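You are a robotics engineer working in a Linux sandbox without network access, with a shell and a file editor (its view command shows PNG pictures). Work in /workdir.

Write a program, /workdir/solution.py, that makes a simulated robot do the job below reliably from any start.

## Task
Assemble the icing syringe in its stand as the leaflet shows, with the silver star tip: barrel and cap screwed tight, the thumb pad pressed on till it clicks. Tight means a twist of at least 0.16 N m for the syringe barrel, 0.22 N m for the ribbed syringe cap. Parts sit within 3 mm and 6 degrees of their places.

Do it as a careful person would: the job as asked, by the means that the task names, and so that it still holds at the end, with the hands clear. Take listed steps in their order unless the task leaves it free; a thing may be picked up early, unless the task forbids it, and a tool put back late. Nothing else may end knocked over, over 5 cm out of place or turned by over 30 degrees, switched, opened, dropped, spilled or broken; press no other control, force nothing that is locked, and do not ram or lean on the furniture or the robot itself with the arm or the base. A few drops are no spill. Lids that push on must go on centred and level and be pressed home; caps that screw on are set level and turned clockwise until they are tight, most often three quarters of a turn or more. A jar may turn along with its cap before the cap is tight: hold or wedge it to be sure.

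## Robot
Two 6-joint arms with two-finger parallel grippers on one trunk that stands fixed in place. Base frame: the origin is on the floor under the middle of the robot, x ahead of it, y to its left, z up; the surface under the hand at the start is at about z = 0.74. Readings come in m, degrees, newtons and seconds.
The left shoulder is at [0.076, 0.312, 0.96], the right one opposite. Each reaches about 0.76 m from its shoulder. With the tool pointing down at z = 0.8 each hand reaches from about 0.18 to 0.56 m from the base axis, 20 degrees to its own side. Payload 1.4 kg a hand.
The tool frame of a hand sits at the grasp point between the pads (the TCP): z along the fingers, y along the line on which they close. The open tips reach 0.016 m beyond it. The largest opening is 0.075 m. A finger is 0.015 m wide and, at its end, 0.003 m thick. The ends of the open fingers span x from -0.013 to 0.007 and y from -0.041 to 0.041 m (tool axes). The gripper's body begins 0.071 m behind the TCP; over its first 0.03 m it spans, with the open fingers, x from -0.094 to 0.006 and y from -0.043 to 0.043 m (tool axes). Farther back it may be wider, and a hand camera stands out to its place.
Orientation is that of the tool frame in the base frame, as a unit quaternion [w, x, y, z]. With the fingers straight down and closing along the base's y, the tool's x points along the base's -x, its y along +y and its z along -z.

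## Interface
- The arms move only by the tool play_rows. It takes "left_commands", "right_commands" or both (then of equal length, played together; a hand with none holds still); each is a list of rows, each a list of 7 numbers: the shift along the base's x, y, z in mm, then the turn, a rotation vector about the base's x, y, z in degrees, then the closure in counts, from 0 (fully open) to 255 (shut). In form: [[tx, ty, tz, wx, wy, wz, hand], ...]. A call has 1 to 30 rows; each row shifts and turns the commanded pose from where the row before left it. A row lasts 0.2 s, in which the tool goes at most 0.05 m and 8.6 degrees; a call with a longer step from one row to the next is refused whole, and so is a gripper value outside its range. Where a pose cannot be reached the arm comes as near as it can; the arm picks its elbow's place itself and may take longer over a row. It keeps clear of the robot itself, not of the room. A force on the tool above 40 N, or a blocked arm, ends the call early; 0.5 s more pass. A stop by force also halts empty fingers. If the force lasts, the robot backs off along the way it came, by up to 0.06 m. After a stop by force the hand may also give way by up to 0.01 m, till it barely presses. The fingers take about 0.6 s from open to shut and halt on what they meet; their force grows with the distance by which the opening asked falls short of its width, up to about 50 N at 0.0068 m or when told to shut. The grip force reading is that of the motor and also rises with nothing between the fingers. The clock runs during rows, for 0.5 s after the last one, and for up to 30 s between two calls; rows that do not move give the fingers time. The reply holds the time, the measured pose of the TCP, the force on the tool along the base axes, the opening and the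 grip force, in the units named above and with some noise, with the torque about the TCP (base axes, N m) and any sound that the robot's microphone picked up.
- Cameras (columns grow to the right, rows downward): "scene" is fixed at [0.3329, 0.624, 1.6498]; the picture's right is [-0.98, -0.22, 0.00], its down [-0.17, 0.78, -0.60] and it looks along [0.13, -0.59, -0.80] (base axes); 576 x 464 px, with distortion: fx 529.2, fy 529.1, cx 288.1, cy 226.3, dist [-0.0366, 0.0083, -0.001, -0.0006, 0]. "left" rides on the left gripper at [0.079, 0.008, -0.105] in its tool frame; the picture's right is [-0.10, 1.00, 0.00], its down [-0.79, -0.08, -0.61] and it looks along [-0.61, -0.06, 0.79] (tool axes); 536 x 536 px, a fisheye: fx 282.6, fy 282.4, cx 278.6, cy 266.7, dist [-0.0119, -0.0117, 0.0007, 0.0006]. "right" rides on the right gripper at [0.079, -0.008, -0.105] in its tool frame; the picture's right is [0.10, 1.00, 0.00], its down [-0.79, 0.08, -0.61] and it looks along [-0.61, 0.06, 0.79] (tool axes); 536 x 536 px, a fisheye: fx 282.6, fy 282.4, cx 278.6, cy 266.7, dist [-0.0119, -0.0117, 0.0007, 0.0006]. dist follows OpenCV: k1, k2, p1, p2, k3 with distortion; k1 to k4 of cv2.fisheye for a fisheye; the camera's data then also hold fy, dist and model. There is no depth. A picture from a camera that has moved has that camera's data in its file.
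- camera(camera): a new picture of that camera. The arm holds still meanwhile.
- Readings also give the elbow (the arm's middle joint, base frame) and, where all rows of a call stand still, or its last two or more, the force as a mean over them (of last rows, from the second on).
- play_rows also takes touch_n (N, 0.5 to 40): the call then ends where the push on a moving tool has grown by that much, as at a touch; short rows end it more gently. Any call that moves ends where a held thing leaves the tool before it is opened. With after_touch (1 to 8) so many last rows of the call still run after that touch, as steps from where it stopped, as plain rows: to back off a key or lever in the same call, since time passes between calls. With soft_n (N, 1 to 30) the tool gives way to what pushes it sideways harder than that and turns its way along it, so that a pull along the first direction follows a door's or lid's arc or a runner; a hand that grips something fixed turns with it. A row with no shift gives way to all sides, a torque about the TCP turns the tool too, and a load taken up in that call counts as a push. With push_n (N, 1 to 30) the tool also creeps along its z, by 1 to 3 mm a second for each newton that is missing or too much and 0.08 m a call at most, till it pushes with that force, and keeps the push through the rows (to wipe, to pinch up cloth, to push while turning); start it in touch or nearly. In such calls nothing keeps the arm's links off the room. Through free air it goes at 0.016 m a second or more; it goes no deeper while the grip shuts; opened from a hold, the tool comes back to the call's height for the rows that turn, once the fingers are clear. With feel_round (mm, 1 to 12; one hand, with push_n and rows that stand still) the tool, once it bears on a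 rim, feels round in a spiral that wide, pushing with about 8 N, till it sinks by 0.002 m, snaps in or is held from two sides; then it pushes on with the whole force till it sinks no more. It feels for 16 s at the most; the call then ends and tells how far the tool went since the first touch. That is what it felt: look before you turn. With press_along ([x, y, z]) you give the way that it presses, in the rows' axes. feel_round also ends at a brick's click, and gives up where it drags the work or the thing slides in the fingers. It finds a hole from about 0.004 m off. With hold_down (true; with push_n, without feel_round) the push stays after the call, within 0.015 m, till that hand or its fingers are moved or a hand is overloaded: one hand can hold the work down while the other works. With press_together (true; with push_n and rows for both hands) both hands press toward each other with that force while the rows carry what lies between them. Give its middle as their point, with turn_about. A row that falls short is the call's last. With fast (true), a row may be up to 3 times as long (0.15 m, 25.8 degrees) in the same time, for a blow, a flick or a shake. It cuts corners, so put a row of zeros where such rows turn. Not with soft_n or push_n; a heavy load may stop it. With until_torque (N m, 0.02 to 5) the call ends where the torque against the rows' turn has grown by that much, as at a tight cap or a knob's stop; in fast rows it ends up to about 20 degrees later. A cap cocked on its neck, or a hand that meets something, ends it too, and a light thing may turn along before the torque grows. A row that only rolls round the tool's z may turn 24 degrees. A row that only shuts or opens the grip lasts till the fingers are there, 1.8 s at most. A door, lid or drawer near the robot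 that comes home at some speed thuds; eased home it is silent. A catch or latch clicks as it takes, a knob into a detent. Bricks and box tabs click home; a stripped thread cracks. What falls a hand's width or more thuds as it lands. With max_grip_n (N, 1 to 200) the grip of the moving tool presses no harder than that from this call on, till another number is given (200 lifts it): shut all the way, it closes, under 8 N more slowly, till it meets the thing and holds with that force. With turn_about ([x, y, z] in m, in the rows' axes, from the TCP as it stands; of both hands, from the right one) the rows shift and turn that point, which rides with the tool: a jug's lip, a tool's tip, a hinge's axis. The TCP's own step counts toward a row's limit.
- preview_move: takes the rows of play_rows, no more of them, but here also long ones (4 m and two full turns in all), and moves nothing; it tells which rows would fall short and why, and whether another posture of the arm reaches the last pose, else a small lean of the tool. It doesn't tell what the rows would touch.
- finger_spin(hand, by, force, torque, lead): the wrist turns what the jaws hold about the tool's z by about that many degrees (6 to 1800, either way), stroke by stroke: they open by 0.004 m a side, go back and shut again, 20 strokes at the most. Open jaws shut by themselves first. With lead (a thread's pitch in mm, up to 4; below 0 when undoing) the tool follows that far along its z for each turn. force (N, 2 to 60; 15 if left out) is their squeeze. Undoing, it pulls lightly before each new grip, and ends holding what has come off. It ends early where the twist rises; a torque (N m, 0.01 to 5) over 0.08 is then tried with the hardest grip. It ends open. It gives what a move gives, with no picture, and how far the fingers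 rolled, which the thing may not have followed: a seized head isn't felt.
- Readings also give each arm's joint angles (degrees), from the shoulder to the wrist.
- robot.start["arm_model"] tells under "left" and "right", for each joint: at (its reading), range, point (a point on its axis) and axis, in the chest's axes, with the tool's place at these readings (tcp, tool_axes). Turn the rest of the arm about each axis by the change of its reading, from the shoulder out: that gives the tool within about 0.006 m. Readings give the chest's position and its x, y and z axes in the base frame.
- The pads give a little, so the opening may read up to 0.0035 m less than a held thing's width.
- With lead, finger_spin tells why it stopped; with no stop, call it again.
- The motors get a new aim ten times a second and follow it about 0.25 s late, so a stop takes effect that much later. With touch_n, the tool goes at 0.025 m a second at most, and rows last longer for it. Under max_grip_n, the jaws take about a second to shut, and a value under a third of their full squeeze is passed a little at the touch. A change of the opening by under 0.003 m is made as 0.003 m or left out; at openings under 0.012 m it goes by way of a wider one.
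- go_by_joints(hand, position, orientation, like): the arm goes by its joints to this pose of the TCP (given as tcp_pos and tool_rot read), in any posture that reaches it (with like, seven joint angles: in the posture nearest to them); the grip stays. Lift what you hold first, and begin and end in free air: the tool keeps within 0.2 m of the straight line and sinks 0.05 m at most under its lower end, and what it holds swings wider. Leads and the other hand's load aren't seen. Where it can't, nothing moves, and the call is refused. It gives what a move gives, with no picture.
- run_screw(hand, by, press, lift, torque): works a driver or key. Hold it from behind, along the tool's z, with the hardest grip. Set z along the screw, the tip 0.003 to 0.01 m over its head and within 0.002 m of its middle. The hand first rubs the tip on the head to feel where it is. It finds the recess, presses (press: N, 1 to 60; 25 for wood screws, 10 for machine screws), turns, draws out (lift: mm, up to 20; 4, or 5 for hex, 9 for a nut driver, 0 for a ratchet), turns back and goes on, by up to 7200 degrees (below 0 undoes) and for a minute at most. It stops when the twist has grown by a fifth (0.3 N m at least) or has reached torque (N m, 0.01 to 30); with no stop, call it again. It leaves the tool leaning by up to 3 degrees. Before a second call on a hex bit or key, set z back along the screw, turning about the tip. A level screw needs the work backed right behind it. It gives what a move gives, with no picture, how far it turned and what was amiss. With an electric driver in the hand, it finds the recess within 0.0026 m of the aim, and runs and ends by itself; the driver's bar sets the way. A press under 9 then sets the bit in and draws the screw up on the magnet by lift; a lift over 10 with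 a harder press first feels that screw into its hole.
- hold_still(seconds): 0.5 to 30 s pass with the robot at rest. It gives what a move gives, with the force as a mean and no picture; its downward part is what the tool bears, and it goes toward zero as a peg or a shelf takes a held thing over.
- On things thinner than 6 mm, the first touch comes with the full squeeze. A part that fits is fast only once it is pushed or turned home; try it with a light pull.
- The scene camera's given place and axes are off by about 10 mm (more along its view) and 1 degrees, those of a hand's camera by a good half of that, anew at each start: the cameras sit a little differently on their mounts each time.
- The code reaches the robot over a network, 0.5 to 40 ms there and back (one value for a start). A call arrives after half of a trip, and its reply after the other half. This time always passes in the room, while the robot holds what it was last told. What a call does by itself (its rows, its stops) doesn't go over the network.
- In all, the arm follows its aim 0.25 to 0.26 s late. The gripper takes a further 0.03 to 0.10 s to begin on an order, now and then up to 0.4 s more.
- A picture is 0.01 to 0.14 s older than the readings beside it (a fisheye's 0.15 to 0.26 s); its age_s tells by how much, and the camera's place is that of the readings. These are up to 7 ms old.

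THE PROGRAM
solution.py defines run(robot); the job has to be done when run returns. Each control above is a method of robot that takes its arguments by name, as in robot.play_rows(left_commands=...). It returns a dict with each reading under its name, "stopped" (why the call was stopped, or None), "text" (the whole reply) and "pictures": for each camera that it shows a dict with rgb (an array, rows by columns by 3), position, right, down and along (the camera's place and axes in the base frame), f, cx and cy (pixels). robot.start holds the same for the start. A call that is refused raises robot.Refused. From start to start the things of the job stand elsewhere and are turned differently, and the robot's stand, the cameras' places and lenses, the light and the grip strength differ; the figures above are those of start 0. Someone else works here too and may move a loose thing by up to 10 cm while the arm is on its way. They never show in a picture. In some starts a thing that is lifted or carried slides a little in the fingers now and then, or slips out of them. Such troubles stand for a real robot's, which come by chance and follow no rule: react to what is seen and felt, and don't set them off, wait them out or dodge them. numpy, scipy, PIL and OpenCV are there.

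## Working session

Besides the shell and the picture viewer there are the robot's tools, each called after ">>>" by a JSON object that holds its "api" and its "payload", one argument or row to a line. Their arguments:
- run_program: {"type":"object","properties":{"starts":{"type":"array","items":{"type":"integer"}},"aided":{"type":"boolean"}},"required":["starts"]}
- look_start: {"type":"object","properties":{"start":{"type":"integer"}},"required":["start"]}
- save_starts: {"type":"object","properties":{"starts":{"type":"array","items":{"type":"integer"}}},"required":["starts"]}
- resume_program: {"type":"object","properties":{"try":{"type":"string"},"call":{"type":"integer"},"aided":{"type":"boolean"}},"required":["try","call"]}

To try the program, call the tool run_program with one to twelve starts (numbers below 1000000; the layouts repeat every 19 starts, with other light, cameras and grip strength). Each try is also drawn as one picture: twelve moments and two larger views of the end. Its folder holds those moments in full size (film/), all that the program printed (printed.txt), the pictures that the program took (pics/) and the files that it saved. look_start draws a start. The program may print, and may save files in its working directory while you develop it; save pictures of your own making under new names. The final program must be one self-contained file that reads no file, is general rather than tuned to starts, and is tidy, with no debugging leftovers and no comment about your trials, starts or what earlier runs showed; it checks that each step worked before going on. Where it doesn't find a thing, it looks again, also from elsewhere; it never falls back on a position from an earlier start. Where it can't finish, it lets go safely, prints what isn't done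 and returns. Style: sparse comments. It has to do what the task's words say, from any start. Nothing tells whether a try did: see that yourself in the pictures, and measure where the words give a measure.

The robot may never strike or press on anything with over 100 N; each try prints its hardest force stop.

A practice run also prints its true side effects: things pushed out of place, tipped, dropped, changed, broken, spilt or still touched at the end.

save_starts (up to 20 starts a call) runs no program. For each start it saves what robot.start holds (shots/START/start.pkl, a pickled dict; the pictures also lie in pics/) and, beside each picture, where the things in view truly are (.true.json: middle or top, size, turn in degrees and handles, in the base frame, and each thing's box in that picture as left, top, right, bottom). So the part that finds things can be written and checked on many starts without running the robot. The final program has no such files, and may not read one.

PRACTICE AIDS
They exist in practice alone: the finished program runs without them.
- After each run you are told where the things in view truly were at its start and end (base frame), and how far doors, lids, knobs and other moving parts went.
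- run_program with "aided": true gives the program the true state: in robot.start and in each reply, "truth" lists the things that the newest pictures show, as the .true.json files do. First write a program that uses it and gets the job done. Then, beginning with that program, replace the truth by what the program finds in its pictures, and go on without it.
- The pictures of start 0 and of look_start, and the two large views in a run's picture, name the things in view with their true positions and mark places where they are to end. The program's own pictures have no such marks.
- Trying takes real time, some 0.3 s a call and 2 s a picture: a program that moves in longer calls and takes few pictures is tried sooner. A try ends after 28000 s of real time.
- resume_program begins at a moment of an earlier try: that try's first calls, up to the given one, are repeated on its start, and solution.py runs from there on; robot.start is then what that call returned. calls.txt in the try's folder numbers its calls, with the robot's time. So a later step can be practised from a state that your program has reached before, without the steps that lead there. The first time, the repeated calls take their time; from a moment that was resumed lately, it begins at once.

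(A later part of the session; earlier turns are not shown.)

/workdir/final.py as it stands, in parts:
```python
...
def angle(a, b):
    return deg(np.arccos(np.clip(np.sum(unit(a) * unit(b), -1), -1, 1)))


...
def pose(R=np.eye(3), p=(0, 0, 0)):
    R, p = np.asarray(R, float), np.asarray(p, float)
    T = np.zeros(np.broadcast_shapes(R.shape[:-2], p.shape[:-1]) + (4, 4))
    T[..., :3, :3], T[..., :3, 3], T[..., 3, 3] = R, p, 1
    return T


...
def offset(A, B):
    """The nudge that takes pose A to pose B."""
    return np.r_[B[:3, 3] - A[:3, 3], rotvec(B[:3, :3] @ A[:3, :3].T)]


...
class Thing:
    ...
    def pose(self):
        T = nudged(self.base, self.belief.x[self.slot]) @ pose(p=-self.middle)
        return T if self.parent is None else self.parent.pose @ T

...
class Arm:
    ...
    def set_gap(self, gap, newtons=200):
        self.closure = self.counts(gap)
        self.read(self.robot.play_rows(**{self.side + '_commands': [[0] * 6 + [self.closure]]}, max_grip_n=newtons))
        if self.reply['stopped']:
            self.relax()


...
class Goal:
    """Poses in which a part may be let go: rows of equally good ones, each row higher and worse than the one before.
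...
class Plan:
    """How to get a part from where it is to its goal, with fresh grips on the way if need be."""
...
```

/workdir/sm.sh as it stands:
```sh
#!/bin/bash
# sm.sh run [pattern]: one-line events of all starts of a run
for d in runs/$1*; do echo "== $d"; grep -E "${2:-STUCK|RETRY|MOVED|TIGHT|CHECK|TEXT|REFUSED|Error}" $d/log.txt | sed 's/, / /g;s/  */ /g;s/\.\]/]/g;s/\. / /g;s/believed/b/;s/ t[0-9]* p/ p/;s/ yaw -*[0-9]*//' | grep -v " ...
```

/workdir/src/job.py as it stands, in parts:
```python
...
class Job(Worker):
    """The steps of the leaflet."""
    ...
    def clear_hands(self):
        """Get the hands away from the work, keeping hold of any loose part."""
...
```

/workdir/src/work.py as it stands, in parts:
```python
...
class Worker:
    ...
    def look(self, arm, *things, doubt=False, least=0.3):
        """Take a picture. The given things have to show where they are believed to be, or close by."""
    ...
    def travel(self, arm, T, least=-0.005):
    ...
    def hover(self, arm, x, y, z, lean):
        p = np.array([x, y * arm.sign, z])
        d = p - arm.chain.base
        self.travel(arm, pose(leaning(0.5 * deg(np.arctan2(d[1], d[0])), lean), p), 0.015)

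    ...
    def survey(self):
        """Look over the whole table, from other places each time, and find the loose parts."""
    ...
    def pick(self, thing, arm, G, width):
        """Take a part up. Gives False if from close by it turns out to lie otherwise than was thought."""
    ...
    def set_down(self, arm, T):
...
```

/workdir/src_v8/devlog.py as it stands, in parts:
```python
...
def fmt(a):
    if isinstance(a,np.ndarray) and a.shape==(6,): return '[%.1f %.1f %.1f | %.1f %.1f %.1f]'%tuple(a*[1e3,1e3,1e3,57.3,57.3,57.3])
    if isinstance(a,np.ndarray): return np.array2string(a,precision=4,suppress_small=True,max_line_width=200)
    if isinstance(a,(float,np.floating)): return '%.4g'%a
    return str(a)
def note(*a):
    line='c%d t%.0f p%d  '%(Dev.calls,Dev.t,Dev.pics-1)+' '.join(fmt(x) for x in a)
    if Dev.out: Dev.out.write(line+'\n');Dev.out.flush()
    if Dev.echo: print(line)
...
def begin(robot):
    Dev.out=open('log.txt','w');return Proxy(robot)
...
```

```bash
cd /workdir; N=8 ./sm.sh 059 "STUCK|RETRY|MOVED|TEXT.*(left|fell|thud|stop|block|force|crack)|wriggled" 150; awk '/checkpoint roll/{f=1} f{print} /DONE plunger/{f=0}' runs/059_start111/log.txt | grep -v -E "follow|settle |fit |guess|see |found|watch stand" | cut -c1-170 | head -70
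```

```text
== runs/059_start107
c97 p30 STUCK the tip is not where it was
c332 p79 STUCK the plunger is not where it was
c373 p93 TEXT play_rows stopped in row 21 (right hand): the held thing left the tool; the commanded pose is now the measured one stopped in row 21 (ri
c374 p93 STUCK the right arm was stopped on its way
c443 p113 STUCK the grip is not where it was
c666 t1208 p157  ALL IN PLACE
== runs/059_start108
c359 p85 wriggled [-0.6 -0.5 0.8 | -0.5 0.4 -1.4] grip true [ 0 -1 186] tilt 1 b [-0.1 -0.4 186.7]
c477 p102 STUCK the pad is not where it was
c569 t946 p123  ALL IN PLACE
== runs/059_start109
c526 t864 p106  ALL IN PLACE
== runs/059_start110
c528 t852 p106  ALL IN PLACE
== runs/059_start111
c46 p16 TEXT go_by_joints stopped (right hand): the held thing left the tool; the commanded pose is now the measured one stopped (right hand): the hel
c47 p16 STUCK the right arm was stopped on its way
c394 p86 STUCK the grip is not where it was
c634 t1040 p131  ALL IN PLACE
== runs/059_start112
c508 t841 p106  ALL IN PLACE
== runs/059_start113
c36 p15 TEXT go_by_joints stopped (right hand): the held thing left the tool; the commanded pose is now the measured one stopped (right hand): the hel
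c37 p15 STUCK the right arm was stopped on its way
c176 p49 TEXT play_rows stopped in row 5 (left hand): the held thing left the tool; the commanded pose is now the measured one stopped in row 5 (left 
c177 p49 STUCK the left arm cannot go straight on
c598 t1000 p130  ALL IN PLACE
== runs/059_start114
c383 p87 wriggled [-3.1 0.0 -2.7 | -0.2 1.0 -1.1] cap true [ -3 1 199] tilt 2 b [-3.4 -0.1 199.0]
c542 t905 p114  ALL IN PLACE
c316 t507 p69  === checkpoint roll
c316 t507 p69  pick roll left 1.545 beta 24 [-0.0039  0.0011  0.0651]
c321 t526 p70     watch roll 0.8766 120
c323 t528 p71     watch roll 0.8873 136
c325 t531 p72     watch roll 0.8119 145
c325 t531 p72    settled [0.9 -0.0 0.2 | -0.1 -0.2 -0.2]
c326 t533 p72    shut 0.0304 1.1
c328 t535 p72    shut 0.0296 0.7
c330 t538 p72    shut 0.0269 12.9
c330 t538 p72    gap 0.0269 0.032 12.9
c332 t541 p73     watch roll 0.9379 105.8
c332 t541 p73    in hand [2.0 -0.1 -0.0 | 0.1 -0.1 -0.2] gap 0.0226 up 0.02752
c332 t541 p73  place True 0.8954
c334 t547 p74     watch roll 0.8064 108.1
c336 t549 p75     watch roll 0.7587 109.7
c343 t556 p75    above [0.5 -0.1 3.5 | -0.5 -0.1 0.3]  roll true [  1.   0. 220.] yaw -145 tilt 0, believed [0.4, 0.4, 220.5]
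c344 t556 p75    landed [-0.0 0.5 -5.9 | 0.6 0.7 0.3]  roll true [  1.   0. 211.] yaw -145 tilt 1, believed [0.3, 0.4, 211.1]
c345 t558 p75    lowered 0.1751 [0.4 -1.0 -0.6 | -0.0 -0.1 -0.3] 0.8  roll true [  1.  -1. 204.] yaw -145 tilt 0, believed [0.3, -0.7, 205.5]
c346 t559 p75    lowered 0.1701 [1.4 0.5 -1.3 | -0.1 0.1 0.5] 1.4  roll true [  0.  -1. 198.] yaw -145 tilt 1, believed [1.5, 0.8, 199.7]
c347 t560 p75    lowered 0.1651 [-0.5 -0.0 -0.7 | 0.2 0.1 -0.2] 1.9  roll true [  0.   0. 194.] yaw -145 tilt 1, believed [-0.5, 0.1, 195.4]
c348 t561 p75    lowered 0.1601 [1.6 0.8 0.7 | -0.0 0.1 0.4] 0.6  roll true [  0.   0. 190.] yaw -145 tilt 1, believed [1.7, 1.1, 191.7]
c349 t562 p75    lowered 0.1551 [-1.3 0.0 -1.5 | 0.1 0.2 0.0] 1.5  roll true [  0.   0. 184.] yaw -145 tilt 1, believed [-1.2, 0.2, 184.6]
c350 t563 p75    lowered 0.1501 [1.0 1.1 -0.7 | 0.0 0.1 0.3] 1.8  roll true [  0.   0. 180.] yaw -145 tilt 1, believed [1.1, 1.3, 180.4]
c351 t564 p75    lowered 0.147 [-0.7 -1.1 -0.1 | -0.2 0.0 -0.0] 1.4  roll true [  0.  -1. 177.] yaw -145 tilt 0, believed [-0.7, -0.8, 177.9]
c353 t565 p76     watch roll 0.5524 109.6
c357 t570 p77  CHECK roll 0.4114 103.3 0.3634 [0.7 -0.5 0.2 | 0.0 -1.0 0.0]  roll true [  0.  -1. 126.] yaw -145 tilt 0, believed [0.1, -0.5, 126.2]
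c357 t570 p77  DONE roll  roll true [  0.  -1. 126.] yaw -145 tilt 0, believed [0.1, -0.5, 126.2]
c357 t570 p77  === checkpoint plunger
c357 t570 p77  pick plunger left 0.8379 beta 36 [-0.0057  0.0015  0.0724]
c360 t577 p78     watch plunger 0.7577 146.3
c362 t580 p79     watch plunger 0.7927 159.6
c364 t582 p80     watch plunger 0.7831 165
c364 t582 p80    settled [0.5 -0.4 0.7 | -0.2 -0.4 -0.0]
c365 t584 p80    shut 0.0109 22.7
c365 t584 p80    gap 0.0109 0.012 22.7
c367 t585 p81     watch plunger 0.7598 179.5
c367 t585 p81    in hand [1.7 0.1 -0.4 | -0.1 1.4 0.1] gap 0.0109 up 0.02742
c367 t585 p81  place True 0.3796
c369 t592 p82     watch plunger 0.6983 179.5
c371 t594 p83     watch plunger 0.6849 179.4
c378 t602 p83    above [0.3 -0.0 3.1 | -0.5 -0.2 0.2]  plunger true [  0.   0. 231.] yaw -69 tilt 2, believed [0.1, 0.2, 232.1]
c379 t602 p83    landed [-0.3 1.5 -7.4 | 0.7 0.8 0.3]  plunger true [  0.   1. 222.] yaw -69 tilt 0, believed [0.3, 0.9, 221.6]
c380 t603 p83    lowered 0.1746 [0.1 0.7 -0.2 | 0.3 -0.2 0.1] 0.8  plunger true [  0.   1. 215.] yaw -69 tilt 1, believed [-0.1, 0.4, 216.5]
c381 t604 p83    lowered 0.1696 [1.1 0.5 0.8 | -0.1 -0.0 0.3] 0.9  plunger true [  0.   0. 212.] yaw -69 tilt 1, believed [1.1, 0.4, 212.4]
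c382 t606 p83    lowered 0.1646 [-0.5 -0.5 -0.4 | -0.1 -0.2 -0.0] 2.3  plunger true [  0.   0. 206.] yaw -69 tilt 1, believed [-0.6, -0.6, 206.2]
c383 t607 p83    lowered 0.161 [0.4 0.4 -0.7 | -0.2 0.1 0.2] 1.9  plunger true [  0.   0. 203.] yaw -70 tilt 1, believed [0.5, 0.4, 202.3]
c385 t608 p84     watch plunger 0.4933 179.4
c389 t613 p85  CHECK plunger 0.5148 186.7 0 [0.0 -0.7 0.0 | -0.4 -0.2 0.0]  plunger true [  0.  -1. 199.] yaw -69 tilt 0, believed [-0.1, -0.5, 199.0]
c389 t613 p85  DONE plunger  plunger true [  0.  -1. 199.] yaw -69 tilt 0, believed [-0.1, -0.5, 199.0]
```

```bash
cd /workdir; cat src/arm.py; cat x_grip.py
```

```text
from belief import *
from chain import *

NONE = np.zeros(6)
STAND_WEIGHT = 14


class Arm:
    """One arm. Poses are true ones in the room's frame; joint angles are those that the motors read."""
    STIFFNESS = np.array([80, 80, 80, 12, 10, 10])
    GRAIN = rad([0.08, 0.3, 0.22, 0.3, 0.3, 0.3])
    STICK = rad([0, 0.1, 0.05, 0.22, 0.2, 0.25])
    DRIFT = rad([0.15, 0.05, 0.05, 0.5, 0.5, 0.35])
    LEAD = rad(11)
    PIVOT = pose(p=[0.5, 0, 0.8])

    def __init__(self, robot, side, belief):
        self.robot, self.side, self.belief = robot, side, belief
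        self.sign = 1 if side == 'left' else -1
        self.chain = Chain(robot.start['arm_model'][side], side)
        self.offsets = belief.claim(rad([0.5, 0.15, 0.15, 3, 1.5, 3]))
        self.drift = belief.claim(self.DRIFT)
        self.sag = belief.claim(NONE)
        self.footing = belief.claim(spread([10, 4, 3], 0.5))
        self.mount, self.cast = MOUNTS[side], np.zeros(3, np.float32)
        self.closure, self.held, self.width, self.clicked = 0, None, 0.0, False
        self.limits = self.chain.range + rad([[0.5, 0.5, 20, 0.5, 0.5, 0.5], [-0.5] * 6])
        self.read(robot.start)
        self.aim, self.seen_at = self.chain.forward(self.q), self.q

    def read(self, reply):
        self.reply = reply
        q = self.chain.angles(reply[self.side + '_joint angles'])
        J = self.chain.jacobian(q)[:3]
        miss = reply[self.side + '_tcp_pos'] - self.chain.forward(q)[:3, 3]
        self.q = q + J.T @ np.linalg.solve(J @ J.T + 0.01 * np.eye(3), miss)
        self.gap = reply[self.side + '_finger_gap']
        self.clicked |= any(sound in reply.get('text', '') for sound in ('snap', 'click'))

    def errors(self):
        x = self.belief.x
        return nudged(self.PIVOT, x[self.footing]) @ inv(self.PIVOT), x[self.offsets] + x[self.drift] + x[self.sag]

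    def links(self, q):
        W, error = self.errors()
        points, axes, T = self.chain.links(q + error)
        return apply(W, points), axes @ W[:3, :3].T, W @ T

    def solve(self, T):
        W, error = self.errors()
        return self.chain.inverse(inv(W) @ T, error)

    @property
    def pose(self):
        return self.links(self.q)[2]

    def jacobian(self):
        points, axes, _ = self.links(self.q)
        J = np.zeros((6, len(self.belief.x)))
        J[:, self.offsets] = J[:, self.drift] = J[:, self.sag] = np.c_[np.cross(points, axes), axes].T
        J[:, self.footing] = twists(np.eye(3), self.PIVOT[:3, 3])
        return J

    def motion_at(self, point, q=None):
        """How a point that rides with the hand shifts, and the hand turns, with each joint."""
        points, axes, _ = self.links(self.q if q is None else q)
        return np.c_[np.cross(axes, point - points), axes].T

    def picture(self):
        view = View(self.robot.camera(camera=self.side)['pictures'][self.side])
        way = norm(self.q - self.seen_at)
        keep = np.full(6, np.exp(-way ** 2 - 0.2 * way))
        keep[0] *= 0.5 if abs(self.q - self.seen_at)[0] > rad(0.1) else 0.97
        self.belief.fade(self.drift, keep, self.DRIFT * np.sqrt(1.01 - keep ** 2))
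        self.belief.fade(self.sag, 0, self.DRIFT * 3 * self.heavy)
        self.seen_at = self.q
        return view

    @property
    def gripping(self):
        return self.closure == 255 and self.gap > 0.003

    @property
    def heavy(self):
        return bool(self.held) and self.held.name == 'stand'

    def commands(self, q, way, push=NONE, point=(0, 0, 0)):
        """Motor aims that lead each joint by its friction, bear the load and push with a wrench at a point of the tool."""
        points, axes, T = self.links(q)
        torques = self.torques(points, axes, apply(T, np.array([point])), np.asarray(push))
        if self.heavy:
            load = apply(T @ inv(self.pose), self.held.centre[None])
            torques += self.torques(points, axes, load, np.r_[STAND_WEIGHT * Z, 0, 0, 0])
        width, middle = self.chain.friction(q, torques)
        return np.clip(q + middle + way * width + torques / self.STIFFNESS, *self.limits)

    @staticmethod
    def torques(points, axes, point, wrench):
        return np.sum(axes * (np.cross(point - points, wrench[..., None, :3]) + wrench[..., None, 3:]), -1)

    def go(self, command):
        """Give the motors one aim, in absolute terms. Close to the other hand only rows are accepted."""
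        aim = self.chain.forward(command)
        quaternion = Rotation.from_matrix(aim[:3, :3]).as_quat()[[3, 0, 1, 2]]
        try:
            self.read(self.robot.go_by_joints(hand=self.side, position=aim[:3, 3].tolist(), orientation=quaternion.tolist()))
        except self.robot.Refused:
            note('REFUSED')
            return self.play(command[None])
        self.aim = self.chain.forward(self.q) if self.reply['stopped'] else aim
        return not self.reply['stopped']

    def relax(self):
        self.go(self.commands(self.q, 0))

    def play(self, commands):
        """Play motor aims, one a row. Tells whether they all ran."""
        rows, aims = [], [self.aim]
        for T in self.chain.forward(commands):
            d = offset(aims[-1], T)
            n = int(max(norm(d[:3]) / 0.045, deg(norm(d[3:])) / 8)) + 1
            rows += [[*map(float, d[:3] * 1000 / n), *map(float, deg(d[3:]) / n), self.closure]] * n
            aims += [nudged(aims[-1], d * (i + 1) / n) for i in range(n)]
        for i in range(0, len(rows), 30):
            try:
                self.read(self.robot.play_rows(**{self.side + '_commands': rows[i:i + 30]}))
            except self.robot.Refused:
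                self.aim = aims[i]
                return False
            if self.reply['stopped'] or 'out of reach' in self.reply['text']:
                self.aim = self.chain.forward(self.q)
                return False
        self.aim = aims[-1]
        return True

    def haul(self, commands):
        """Give motor aims one by one, never leading the shoulder by more than counts as a blocked arm."""
        twice = np.repeat(commands, 2, 0)
        commands = (twice[1:] + twice[:-1]) / 2
        while len(commands):
            least = self.q[1] - self.LEAD
            n = max(np.cumprod(commands[:4, 1] > least).sum(), 1)
            command, commands = commands[n - 1], commands[n:]
            command[1] = max(command[1], least)
            if not self.go(command):
                return False
        return True

    def follow(self, path, push=NONE, point=(0, 0, 0), rest=True):
        """Go through joint angles, pushing all the while, and then let the joints rest."""
        ways, anchor, way = [], self.q, np.zeros(6)
        for q, ahead in zip(path, [*path[1:], path[-1]]):
            moves = abs(ahead - anchor) > self.GRAIN / 2
            way, anchor = np.where(moves, np.sign(ahead - anchor), way), np.where(moves, q, anchor)
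            ways.append(way)
        commands = self.commands(path, np.array(ways), push, point)
        if self.heavy:
            done = self.haul(commands)
        else:
            done = self.play(np.array([*commands, commands[-1], *[commands[-1], self.commands(path[-1], 0)] * rest]))
        record(self, path, commands, ways, push, rest, done)
        if not done:
            self.relax()
        note('      follow', self.side[0], len(path), 'miss', np.round(deg(self.q - path[-1]), 2).tolist(), 'way', way.astype(int).tolist(), 'F', self.reply[self.side + '_force'], 'bend', int(deg(self.q[2]) + 76))
        return done

    def line(self, goal, step=0.008, start=None):
        """Joint angles along a straight line to a pose, and their least slack."""
        start = self.pose if start is None else start
        d = offset(start, goal)
        n = int(max(norm(d[:3]) / step, norm(d[3:]) / step * 0.15)) + 1
        path, slack = self.solve(np.array([nudged(start, d * (i + 1) / n) for i in range(n)]))
        return path, slack.min()

    def sweep(self, goal, start=None):
        """Joint angles along an eased straight line of the joints."""
        start = self.q if start is None else start
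        n = int(np.max(deg(abs(goal - start)) / [3, 3, 3, 5, 5, 7])) + 2
        t = np.arange(1, n + 1) / n
        return start + np.outer(0.6 * t + 0.4 * (0.5 - 0.5 * np.cos(np.pi * t)), goal - start)

    def settle(self, goal, point, allow, slant=False):
        """Bring a point of the hand within the allowed error, moving only such joints as help.
        With slant, what counts is where the point would land if the shoulder alone lowered it."""
        choices = (np.arange(1, 64)[:, None] >> np.arange(6)) & 1
        allow = allow * (1 + 2 * ramp(deg(self.q[2]), -20, -45))
        for _ in range(6):
            here = apply(self.pose @ inv(goal), point)
            J, W = self.motion_at(here), np.eye(6)
            if slant:
                W[:2, 2] = -J[:2, 1] / J[2, 1]
            miss = W @ np.r_[point - here, offset(self.pose, goal)[3:]] / allow
            note('      settle', miss * allow)
            if abs(miss).max() < 1 or norm((miss * allow)[:3]) > 0.012:
                return
            J = W @ J / allow[:, None] * choices[:, None]
            Jt = np.swapaxes(J, 1, 2)
            steps = np.linalg.solve(Jt @ J + np.eye(6) / rad(3) ** 2, (Jt @ miss)[..., None])[..., 0]
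            steps = np.sign(steps) * np.maximum(abs(steps), self.GRAIN) * choices
            cost = np.sum(((J @ steps[..., None])[..., 0] - miss) ** 2, 1) + np.sum((J * self.GRAIN * 0.6) ** 2, (1, 2))
            step = steps[np.argmin(cost)]
            self.go(self.commands(self.q + step + np.sign(step) * self.STICK, np.sign(step)))
            self.relax()

    def counts(self, gap):
        return int(np.clip(round((OPEN - gap) / OPEN * 255), 0, 255))

    def set_gap(self, gap, newtons=200):
        self.closure = self.counts(gap)
        self.read(self.robot.play_rows(**{self.side + '_commands': [[0] * 6 + [self.closure]]}, max_grip_n=newtons))
        if self.reply['stopped']:
            self.relax()
import sys,os
os.environ['OMP_NUM_THREADS']=os.environ['OPENBLAS_NUM_THREADS']='1'
sys.path[:0]=['/workdir/src']
from devlog import *
from job import *
import job,work
def run(robot):
    robot=begin(robot);w=Job(robot);w.survey();roll=w.scene['roll']
    plain=Arm.set_gap
    def state(arm): return '%.1f/%.1f'%(arm.gap*1e3,arm.reply[arm.side+'_grasp_force'])
    for mode in [(0.0285,3),(0,1),(0,2),(0.028,200),(0.0275,3),(0,2.5)]:
        out=[]
        def set_gap(self,gap,newtons=200):
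            if gap==0: plain(self,*mode);out.append(state(self))
            else: plain(self,gap,newtons)
        Arm.set_gap=set_gap
        try:
            T0=roll.pose.copy()
            arm,G,width=Plan(w.scene,roll,Goal(T0[None,None],0.03)).pick()
            if not w.pick(roll,arm,G,width): continue
            out.append(state(arm));H=inv(arm.pose)@roll.pose
            here=arm.pose
            for d in ([-0.03,-0.05,0.06],[0,0,0]):
                w.travel(arm,shifted(here,d));out.append(state(arm))
            w.look(arm,roll);out.append(fmt(offset(H,inv(arm.pose)@roll.pose)))
            w.set_down(arm,T0)
        except Stuck as e:
            out.append(str(e));w.clear_hands()
            for arm in w.scene.arms:
                with suppress(Stuck):
                    if arm.held: out.append(state(arm));w.set_down(arm,T0)
        note('MODE',mode,*out)
```

```bash
cd /workdir; cat x_grip2.py; for d in runs/053* runs/054* runs/055* runs/056*; do echo "== $d"; grep -v -E "follow|settle|fit |guess|see |watch|===" $d/log.txt | cut -c1-200 | head -14; done | head -120
```

```text
import sys,os
os.environ['OMP_NUM_THREADS']=os.environ['OPENBLAS_NUM_THREADS']='1'
sys.path[:0]=['/workdir/src']
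from devlog import *
from job import *
import job,work
LIMITS=[1]*8+[1.5]*8+[2]*6+[3]*6
class Done(Exception): pass
def run(robot):
    robot=begin(robot);w=Job(robot);w.survey();roll=w.scene['roll']
    plain=Arm.set_gap;rng=np.random.default_rng(1)
    def state(arm): return '%.1f/%.1f'%(arm.gap*1e3,arm.reply[arm.side+'_grasp_force'])
    def size(): return [(t['size'],round(t['centre'][2],3)) for t in Dev.last['truth'] if 'roll' in t['name']]
    def set_gap(arm,gap,newtons=200):
        if gap: return plain(arm,gap,newtons)
        print([t for t in Dev.last['truth'] if 'roll' in t['name']],file=Dev.out)
        here=arm.pose
        for n in LIMITS:
            plain(arm,rng.uniform(0.040,0.047));out=[state(arm)];t=Dev.t
            plain(arm,0,n);out+=[state(arm),'%.1fs'%(Dev.t-t)]
            for dz in (0.012,0.012,0.012):
                arm.follow(arm.line(shifted(here,dz*Z),0.004)[0]);out.append(state(arm))
            out.append(size())
            arm.follow(arm.line(here,0.004)[0]);out.append(state(arm))
            note('MODE',n,*out)
        plain(arm,0.046)
        raise Done
    Arm.set_gap=set_gap
    arm,G,width=Plan(w.scene,roll,Goal(roll.pose[None,None],0.03)).pick()
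    with suppress(Done): w.pick(roll,arm,G,width)
== runs/053_start51
c22 t50 p11  found leaflet 0.8658 [ 0.6923 -0.0853  0.7402] 
c22 t50 p11  stand 0 [[0.49, 0.09], [0.53, -0.23], [0.55, 0.46]] [0.89 0.86 0.8  0.16] [1.   0.93 0.89]
c22 t50 p11     rivals [1.   0.9  0.89]
c22 t50 p11     rivals []
c22 t50 p11  found stand 0.9971 [0.5035 0.0807 0.7499] err [2, 4, 0] tilt 0 true 0
c22 t50 p11  grip 0 [[0.6, 0.27], [0.55, -0.31], [0.45, -0.06]] [1.25 0.92 0.66 0.54] [1.33]
c22 t50 p11     rivals [1.34]
c22 t50 p11     rivals []
c22 t50 p11  found grip 1.335 [ 0.4533 -0.0543  0.7499] err [2, 4, 0] tilt 20 true 23
c22 t50 p11  nose 0 [[0.6, 0.27], [0.54, -0.31]] [1.22 1.2  1.15 0.49] [1.14 1.14 1.09]
c22 t50 p11     rivals [1.13 1.12 1.13 0.57 0.56 0.56 0.68 0.66 0.67]
c22 t50 p11     rivals [1.14 1.13]
c22 t50 p11  found nose 1.139 [0.592  0.2742 0.7497] err [1, 4, -1] tilt 0 true 0
c22 t50 p11  pad 0 [[0.54, -0.31]] [1.28] [1.]
== runs/053_start52
c22 t48 p11  found leaflet 0.9687 [ 0.6553 -0.2055  0.741 ] 
c22 t48 p11  stand 0 [[0.5, 0.01], [0.5, -0.32], [0.62, 0.35]] [0.88 0.86 0.84 0.2 ] [1.05 0.94 0.97]
c22 t48 p11     rivals [1.05 0.95 0.96]
c22 t48 p11     rivals []
c22 t48 p11  found stand 1.047 [0.5187 0.0101 0.7503] err [-14, 0, 0] tilt 0 true 0
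c22 t48 p11  grip 0 [[0.42, 0.23], [0.49, -0.19], [0.53, -0.22]] [1.59 1.56 0.92 0.87] [1.45 1.41]
c22 t48 p11     rivals [1.45]
c22 t48 p11     rivals []
c22 t48 p11  found grip 1.453 [ 0.5075 -0.2027  0.7503] err [-14, 0, 1] tilt 1 true 0
c22 t48 p11  nose 0 [[0.41, 0.23], [0.55, -0.4]] [1.06 0.94 0.92 0.63] [1.21 1.02 1.19]
c22 t48 p11     rivals [1.21 1.21 1.2  0.74 0.73 0.75 0.73 0.69 0.65]
c22 t48 p11     rivals [1.21 1.21]
c22 t48 p11  found nose 1.212 [0.4282 0.2279 0.7461] err [-14, 0, -1] tilt 19 true 19
c22 t48 p11  pad 0 [[0.55, -0.4]] [1.4] [1.2]
== runs/053_start75
c22 t48 p11  found leaflet 0.9285 [ 0.6776 -0.3473  0.7409] 
c22 t48 p11  stand 0 [[0.51, -0.1], [0.49, -0.37], [0.49, -0.26]] [1.   0.99 0.96 0.18] [1.03 1.03 0.91]
c22 t48 p11     rivals [1.03 0.94 0.95]
c22 t48 p11     rivals []
c22 t48 p11  found stand 1.035 [ 0.5279 -0.1002  0.7503] err [6, 0, 0] tilt 0 true 0
c22 t48 p11  grip 0 [[0.6, 0.15], [0.49, -0.23], [0.5, -0.28]] [1.32 1.24 1.11 1.1 ] [1.44 1.44 1.44]
c22 t48 p11     rivals [1.44]
c22 t48 p11     rivals []
c22 t48 p11  found grip 1.438 [ 0.4926 -0.2589  0.7503] err [6, 0, 1] tilt 2 true 0
c22 t48 p11  nose 0 [[0.6, 0.15], [0.6, -0.48]] [1.1  1.09 1.04 0.61] [1.06 1.07 1.04]
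c22 t48 p11     rivals [1.07 1.05 1.06 0.6  0.58 0.56 0.66 0.65 0.64]
c22 t48 p11     rivals [1.06 1.02]
c22 t48 p11  found nose 1.066 [0.5925 0.1549 0.7497] err [6, 0, -1] tilt 0 true 0
c22 t48 p11  pad 0 [[0.6, -0.48]] [1.26] [1.13]
== runs/053_start76
c22 t48 p11  found leaflet 0.897 [ 0.7101 -0.1973  0.741 ] 
c22 t48 p11  stand 0 [[0.51, 0.05], [0.5, -0.17], [0.47, 0.17]] [1.   1.   0.9  0.18] [1.   1.   0.88]
c22 t48 p11     rivals [1.   0.93 0.93]
c22 t48 p11     rivals []
c22 t48 p11  found stand 0.9998 [0.5255 0.0484 0.7498] err [4, -2, 0] tilt 0 true 0
c22 t48 p11  grip 0 [[0.47, 0.17], [0.63, -0.31], [0.57, -0.15]] [1.44 0.91 0.87 0.69] [1.33]
c22 t48 p11     rivals [1.33]
c22 t48 p11     rivals []
c22 t48 p11  found grip 1.33 [ 0.5819 -0.1492  0.7504] err [3, -1, 1] tilt 2 true 0
c22 t48 p11  nose 0 [[0.47, 0.17], [0.63, -0.31]] [1.35 1.3  1.25 0.53] [1.27 1.27 1.27]
c22 t48 p11     rivals [1.27 1.27 1.26 0.65 0.64 0.63 0.67 0.67 0.67]
c22 t48 p11     rivals [1.27 1.2 ]
c22 t48 p11  found nose 1.272 [0.468  0.1761 0.7496] err [3, -1, -1] tilt 1 true 0
c22 t48 p11  pad 0 [[0.63, -0.31]] [1.21] [0.87]
== runs/053_start77
c22 t49 p11  found leaflet 0.9656 [ 0.6506 -0.2605  0.7411] 
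c22 t49 p11  stand 0 [[0.49, 0.02], [0.51, -0.31], [0.42, 0.31]] [0.74 0.73 0.66 0.24] [0.97 0.87 0.87]
c22 t49 p11     rivals [0.98 0.86 0.85]
c22 t49 p11     rivals []
c22 t49 p11  found stand 0.9767 [0.5039 0.0139 0.75  ] err [-3, -1, 0] tilt 0 true 0
c22 t49 p11  grip 0 [[0.54, -0.18], [0.59, -0.32], [0.58, 0.2]] [1.47 0.98 0.73 0.66] [1.43]
c22 t49 p11     rivals [1.43]
c22 t49 p11     rivals []
c22 t49 p11  found grip 1.433 [ 0.5551 -0.205   0.7505] err [-4, -1, 1] tilt 2 true 0
c22 t49 p11  nose 0 [[0.59, -0.32], [0.58, 0.2]] [0.94 0.93 0.88 0.63] [1.01 1.   0.91]
c22 t49 p11     rivals [1.   1.   0.99 0.49 0.49 0.48 0.49 0.5  0.5 ]
c22 t49 p11     rivals [1.   0.83]
c22 t49 p11  found nose 1.007 [0.5693 0.1982 0.7495] err [-4, -1, -1] tilt 1 true 0
c22 t49 p11  pad 0 [[0.59, -0.32]] [1.3] [1.14]
== runs/053_start81
c22 t51 p11  found leaflet 0.951 [ 0.6878 -0.335   0.7418] 
c22 t51 p11  stand 0 [[0.6, -0.01], [0.52, 0.12], [0.49, 0.39]] [1.04 1.03 0.96 0.16] [1.07 0.98 1.  ]
c22 t51 p11     rivals [1.07 0.98 1.  ]
c22 t51 p11     rivals []
c22 t51 p11  found stand 1.072 [ 0.5845 -0.0086  0.7504] err [-2, -4, 0] tilt 0 true 0
c22 t51 p11  grip 0 [[0.52, 0.12], [0.47, -0.23], [0.52, -0.38]] [1.09 1.02 0.57 0.56] [1.4 1.4]
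c22 t51 p11     rivals [1.39]
c22 t51 p11     rivals []
c22 t51 p11  found grip 1.397 [ 0.4556 -0.2049  0.7507] err [-3, -3, 1] tilt 1 true 0
c22 t51 p11  nose 0 [[0.52, 0.12], [0.52, -0.38]] [1.39 1.36 1.23 0.66] [1.29 1.29 1.01]
c22 t51 p11     rivals [1.29 1.3  1.3  0.67 0.65 0.67 0.75 0.71 0.72]
c22 t51 p11     rivals []
c22 t51 p11  found nose 1.297 [0.5196 0.1117 0.7493] err [-2, -3, -1] tilt 0 true 0
c22 t51 p11  pad 0 [[0.52, -0.38]] [1.7] [1.32]
== runs/054_start51
c22 t50 p11  found leaflet 0.8561 [ 0.6923 -0.0854  0.7401] 
c22 t50 p11  stand 0 [[0.5, 0.09], [0.53, -0.23], [0.55, 0.46]] [0.88 0.83 0.8  0.17] [1.   0.95 0.89]
c22 t50 p11     rivals [1.  0.9 0.9]
c22 t50 p11     rivals []
c22 t50 p11  found stand 0.9967 [0.5034 0.0808 0.7497] err [1, 4, 0] tilt 0 true 0
c22 t50 p11  grip 0 [[0.6, 0.27], [0.55, -0.31], [0.45, -0.06]] [1.16 0.77 0.58 0.48] [1.34]
c22 t50 p11     rivals [1.34]
c22 t50 p11     rivals []
c22 t50 p11  found grip 1.344 [ 0.453  -0.0542  0.7498] err [1, 4, 0] tilt 20 true 23
c22 t50 p11  nose 0 [[0.6, 0.27], [0.54, -0.31]] [1.21 1.2  1.16 0.47] [1.13 1.13 1.05]
c22 t50 p11     rivals [1.14 1.11 1.12 0.57 0.53 0.55 0.68 0.67 0.67]
c22 t50 p11     rivals [1.13 1.12]
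c22 t50 p11  found nose 1.136 [0.5917 0.2742 0.7497] err [1, 4, -1] tilt 1 true 0
c22 t50 p11  pad 0 [[0.54, -0.31]] [1.28] [0.98]
== runs/054_start52
c22 t48 p11  found leaflet 0.9736 [ 0.6555 -0.2058  0.7411] 
c22 t48 p11  stand 0 [[0.5, 0.01], [0.5, -0.32], [0.62, 0.35]] [0.86 0.83 0.82 0.19] [1.05 0.96 0.95]
c22 t48 p11     rivals [1.05 0.96 0.94]
c22 t48 p11     rivals []
c22 t48 p11  found stand 1.053 [0.5188 0.0098 0.7502] err [-14, 0, 0] tilt 0 true 0
c22 t48 p11  grip 0 [[0.42, 0.23], [0.49, -0.19], [0.53, -0.22]] [1.56 1.53 0.9  0.87] [1.45 1.4 ]
c22 t48 p11     rivals [1.45]
c22 t48 p11     rivals []
c22 t48 p11  found grip 1.453 [ 0.5075 -0.2031  0.7505] err [-14, 0, 1] tilt 1 true 0
c22 t48 p11  nose 0 [[0.41, 0.23], [0.55, -0.4]] [1.04 0.93 0.91 0.63] [1.2  0.96 1.17]
c22 t48 p11     rivals [1.19 1.19 1.17 0.72 0.71 0.71 0.71 0.65 0.63]
c22 t48 p11     rivals [1.19 1.19]
c22 t48 p11  found nose 1.2 [0.4282 0.2277 0.746 ] err [-14, 0, -1] tilt 19 true 19
c22 t48 p11  pad 0 [[0.55, -0.4]] [1.4] [1.2]
```

```bash
cd /workdir; for d in runs/053* runs/054* runs/055*; do echo "== $d"; grep -E "MODE" $d/log.txt | cut -d' ' -f4- | cut -c1-150 | head -6; done | head -75; grep -h "MODE 1 " runs/056*/log.txt | cut -d' ' -f4- | sed 's/\[(\[.*)\]//' | cut -c1-110 | head -24
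```

```text
== runs/053_start51
== runs/053_start52
== runs/053_start75
== runs/053_start76
== runs/053_start77
== runs/053_start81
== runs/054_start51
 MODE (0.0285, 3) 28.8/2.3 28.8/1.7 28.8/1.7 28.8/1.5 [0.0 -0.0 -0.0 | 0.0 -0.0 0.1]
 MODE (0, 1) 29.8/0.8 29.8/1.0 29.8/0.8 29.8/1.0 [0.0 0.0 -0.1 | -0.0 -0.0 0.1]
 MODE (0, 2) 30.4/1.9 25.9/6.3 22.1/10.8 21.4/6.7 [2.8 -0.2 7.0 | 0.2 0.3 0.3]
 MODE (0.028, 200) 27.8/0.2 the roll is not where it was 27.8/0.1
 MODE (0.0275, 3) 21.1/16.5 the fingers did not get hold of the roll
 MODE (0, 2.5) 21.8/19.2 the fingers did not get hold of the roll
== runs/054_start52
 MODE (0.0285, 3) 28.3/0.0 the roll is not where it was 28.3/0.1
 MODE (0.028, 200) the roll is not where it was 46.3/0.0
 MODE (0.0275, 3) the roll is not where it was 46.3/0.0
 MODE (0, 2.5) the roll is not where it was 46.3/0.1
== runs/054_start77
 MODE (0.0285, 3) 28.1/0.2 28.3/0.3 28.3/0.5 28.3/0.7 [0.1 0.0 0.5 | -0.0 -0.1 0.0]
 MODE (0, 1) 25.7/2.0 25.7/1.4 25.7/2.2 25.7/1.8 [1.1 0.0 2.8 | 0.0 -0.4 0.0]
 MODE (0, 2) 23.4/5.7 23.1/5.0 23.1/5.9 23.1/5.5 [0.0 0.0 -0.1 | 0.0 -0.1 0.1]
 MODE (0.028, 200) 28.3/0.5 the roll is not where it was 28.3/0.1
 MODE (0.0275, 3) 26.8/1.9 26.5/0.7 26.5/0.6 26.5/1.1 [-0.0 -0.0 0.1 | 0.0 0.1 0.1]
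 MODE (0, 2.5) 24.4/4.1 24.4/4.0 24.4/3.9 24.4/3.7 [0.0 0.0 0.0 | -0.1 0.1 0.0]
== runs/055_start51
 MODE (0.0335, 0.0302, 0.0268) 33.9/0.0 30.1/1.3 26.9/0.1 26.9/0.2 26.9/0.1 26.9/0.1 [15.0 0.1 27.7 | -0.2 0.5 0.2]
 MODE (0.0335, 0.0302, 0.0268) 33.9/0.0 30.7/0.1 26.9/0.1 the roll is not where it was 26.9/0.1
 MODE (0.0335, 0.0302, 0.0268) 33.9/0.1 30.7/0.0 26.9/0.4 26.9/1.0 26.9/0.4 26.9/0.9 [-0.0 -0.1 0.0 | 0.0 0.0 -0.2]
 MODE (0.0335, 0.0302, 0.0268) 33.9/0.0 29.8/0.0 26.9/0.1 the roll is not where it was 26.9/0.0
== runs/055_start52
 MODE (0.0335, 0.0302, 0.0268) 34.1/0.0 30.2/1.2 26.7/4.1 26.7/4.5 26.7/3.7 26.7/4.7 [0.0 -0.1 -0.0 | -0.0 -0.0 -0.1]
 MODE (0.0335, 0.0302, 0.0268) 33.7/0.0 28.3/1.3 26.9/3.6 27.0/3.1 the left arm was stopped on its way 26.9/3.3
 MODE (0.0335, 0.0302, 0.0268) 34.1/0.1 30.2/1.4 26.9/3.5 26.9/3.7 26.9/3.4 26.9/3.3 [-0.0 -0.0 -0.0 | 0.1 0.1 0.0]
 MODE (0.0335, 0.0302, 0.0268) 33.9/0.3 30.0/1.0 26.7/3.6 26.7/2.9 26.7/4.0 26.7/3.7 [-0.1 -0.0 0.1 | -0.0 -0.2 -0.0]
== runs/055_start74
 MODE (0.0335, 0.0302, 0.0268) 34.0/0.2 30.0/1.0 26.7/3.4 26.7/4.0 26.7/3.3 26.7/3.1 [-0.0 -0.0 0.0 | 0.1 -0.0 -0.0]
 MODE (0.0335, 0.0302, 0.0268) 33.8/0.1 31.5/0.1 27.0/2.4 27.0/3.1 27.0/3.2 27.0/3.1 [-0.0 -0.0 -0.1 | -0.1 0.1 -0.0]
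 MODE (0.0335, 0.0302, 0.0268) 34.0/0.0 30.5/2.3 27.0/3.2 the left arm cannot go straight on 27.0/3.1
 MODE (0.0335, 0.0302, 0.0268) 34.0/0.0 30.0/1.3 26.7/4.1 26.7/4.1 26.7/4.3 26.7/4.2 [0.1 -0.0 -0.2 | 0.1 0.0 -0.2]
== runs/055_start77
 MODE (0.0335, 0.0302, 0.0268) 34.1/0.0 30.2/1.2 26.5/4.8 26.5/4.2 26.5/4.3 26.5/4.4 [0.0 0.0 0.0 | 0.1 0.1 0.1]
 MODE (0.0335, 0.0302, 0.0268) 33.3/0.0 30.7/0.1 25.5/2.4 25.5/3.5 25.5/3.0 25.5/3.0 [0.1 0.0 -0.0 | 0.0 0.1 0.1]
 MODE (0.0335, 0.0302, 0.0268) 33.5/0.0 30.7/0.1 25.5/2.6 25.5/3.0 25.5/3.1 25.5/2.9 [0.1 0.0 -0.3 | -0.0 -0.3 0.1] the roll is not where it was 25.5/
 MODE (0.0335, 0.0302, 0.0268) 33.5/0.0 30.7/0.3 25.2/4.5 25.2/4.5 25.2/4.3 25.2/3.9 [0.2 0.0 -0.2 | -0.1 -0.0 0.1]
 MODE 1 42.9/0.1 30.1/0.5 1.7s 30.1/0.7 30.1/1.0 30.1/1.3  30.1/1.1
 MODE 1 47.4/0.0 29.4/1.1 2.9s 29.4/1.1 29.4/1.3 29.4/1.3  29.4/1.1
 MODE 1 40.6/0.0 28.8/1.9 1.5s 29.1/0.9 29.1/1.4 29.1/1.7  29.1/1.4
 MODE 1 47.0/0.0 28.5/7.2 1.7s 27.5/3.3 27.5/3.0 27.5/2.6  27.5/2.7
 MODE 1 42.6/0.1 29.8/0.5 1.5s 29.8/1.2 29.8/1.2 29.8/1.0  29.8/1.6
 MODE 1 42.9/0.0 29.8/10.2 1.3s 27.2/3.6 27.5/3.0 27.2/3.1  27.5/3.7
 MODE 1 46.4/0.1 26.6/6.3 2.3s 26.2/4.6 26.2/4.7 26.2/4.8  26.2/5.0
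 MODE 1 43.2/0.0 27.5/6.9 1.5s 26.9/3.4 26.9/3.6 26.9/3.2  26.9/3.9
 MODE 1 42.8/0.0 30.2/0.8 1.5s 30.2/1.9 30.6/2.1 30.6/2.0  30.2/1.9
 MODE 1 46.4/0.1 31.0/1.8 1.7s 31.0/2.8 31.0/1.9 31.0/2.8  31.0/2.4
 MODE 1 41.0/0.0 31.3/2.2 1.3s 31.3/1.3 31.3/1.3 31.3/1.3  26.6/3.5
 MODE 1 46.8/0.1 29.2/1.6 1.8s 29.2/1.0 29.2/1.5 29.2/1.3  29.2/2.2
 MODE 1 42.1/0.0 30.2/1.7 1.3s 30.2/1.1 30.2/1.7 30.2/1.0  26.6/4.0
 MODE 1 42.5/0.1 31.0/1.7 1.6s 31.0/1.0 31.0/1.5 31.0/1.9  31.0/1.0
 MODE 1 46.1/0.1 30.2/1.3 1.7s 30.2/1.3 30.2/1.1 30.2/1.6  30.2/1.5
 MODE 1 43.2/0.1 30.6/1.4 1.5s 30.2/1.4 30.2/0.9 30.2/0.8  30.2/1.3
 MODE 1 42.9/0.1 30.4/1.1 1.5s 30.2/1.2 30.2/0.5 30.2/0.7  30.2/0.4
 MODE 1 47.3/0.1 29.4/1.0 2.0s 29.4/1.5 29.4/1.0 29.4/1.3  29.4/1.4
 MODE 1 40.3/0.1 29.1/2.4 1.3s 28.9/2.1 28.9/1.9 28.9/1.5  28.9/1.0
 MODE 1 46.8/0.1 27.3/3.0 2.2s 27.3/2.7 27.3/3.2 27.3/3.2  27.3/3.0
 MODE 1 42.4/0.0 29.4/0.7 1.7s 29.4/0.9 29.4/1.8 29.4/1.8  29.4/1.5
 MODE 1 42.4/0.1 29.6/0.8 1.6s 29.9/0.7 29.9/1.0 29.9/0.5  29.9/1.8
 MODE 1 45.8/0.1 29.9/0.5 1.7s 30.2/1.0 29.9/1.0 30.2/1.5  30.2/1.9
 MODE 1 43.2/0.1 31.2/1.0 1.5s 31.2/0.6 31.2/1.1 31.2/1.6  26.8/3.8
```

```bash
cd /workdir
grep -h -B6 "held thing left" runs/039*/log.txt runs/040*/log.txt | grep -E " gap |left the" | cut -c1-110 | head -12
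cat > x_grip3.py <<'E'
import sys,os
os.environ['OMP_NUM_THREADS']=os.environ['OPENBLAS_NUM_THREADS']='1'
sys.path[:0]=['/workdir/src']
from devlog import *
from job import *
import job,work
def run(robot):
    robot=begin(robot);w=Job(robot);w.survey();roll=w.scene['roll']
    def state(arm): return '%.1f/%.1f'%(arm.gap*1e3,arm.reply[arm.side+'_grasp_force'])
    T0=roll.pose.copy()
    for mode in [(0.0336,0.03),(0.0336,0.03),(0.033,0.0294),(0.033,0.0294),(0.0336,0.03)]:
        out=[]
        def take_hold(arm,thing):
            for k in range(4):
                if k: arm.set_gap(0.04)
                for g in mode: arm.set_gap(g)
                out.append(state(arm))
            out.append('|')
        w.take_hold=take_hold
        try:
            arm,G,width=Plan(w.scene,roll,Goal(T0[None,None],0.03)).pick() if mode!=(0.0336,0.03) else Plan(w.scene,roll,Goal(pose(p=[.28,-.04,.88])[None,None],0.06)).pick()
            out.append('h%.0f b%.0f'%(G[2,3]*1e3,angle(G[:3,2],-Z)))
            if not w.pick(roll,arm,G,width): continue
            out.append(state(arm));H=inv(arm.pose)@roll.pose
            here=arm.pose
            w.hover(arm,0.33,0.12,0.94,0);out.append(state(arm))
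            w.travel(arm,here);out.append(state(arm))
            w.look(arm,roll);out.append(fmt(offset(H,inv(arm.pose)@roll.pose)))
            w.set_down(arm,T0)
        except Stuck as e:
            out.append(str(e));w.clear_hands()
            for arm in w.scene.arms:
                with suppress(Stuck):
                    if arm.held: out.append(state(arm));w.set_down(arm,T0)
            w.survey()
        note('MODE',mode[1],*out)
E
cp x_grip3.py solution.py
```

```text
c268 t460 p64     TEXT play_rows stopped in row 1 (left hand): the held thing left the tool; the commanded pos
c596 t911 p130     TEXT play_rows stopped in row 1 (left hand): the held thing left the tool; the commanded po
c633 t994 p142     TEXT play_rows stopped in row 1 (left hand): the held thing left the tool; the commanded po
c672 t1078 p155     TEXT play_rows stopped in row 1 (left hand): the held thing left the tool; the commanded p
c711 t1163 p168    gap 0.0286 0.032 3
c712 t1164 p168     TEXT play_rows stopped in row 1 (left hand): the held thing left the tool; the commanded p
```

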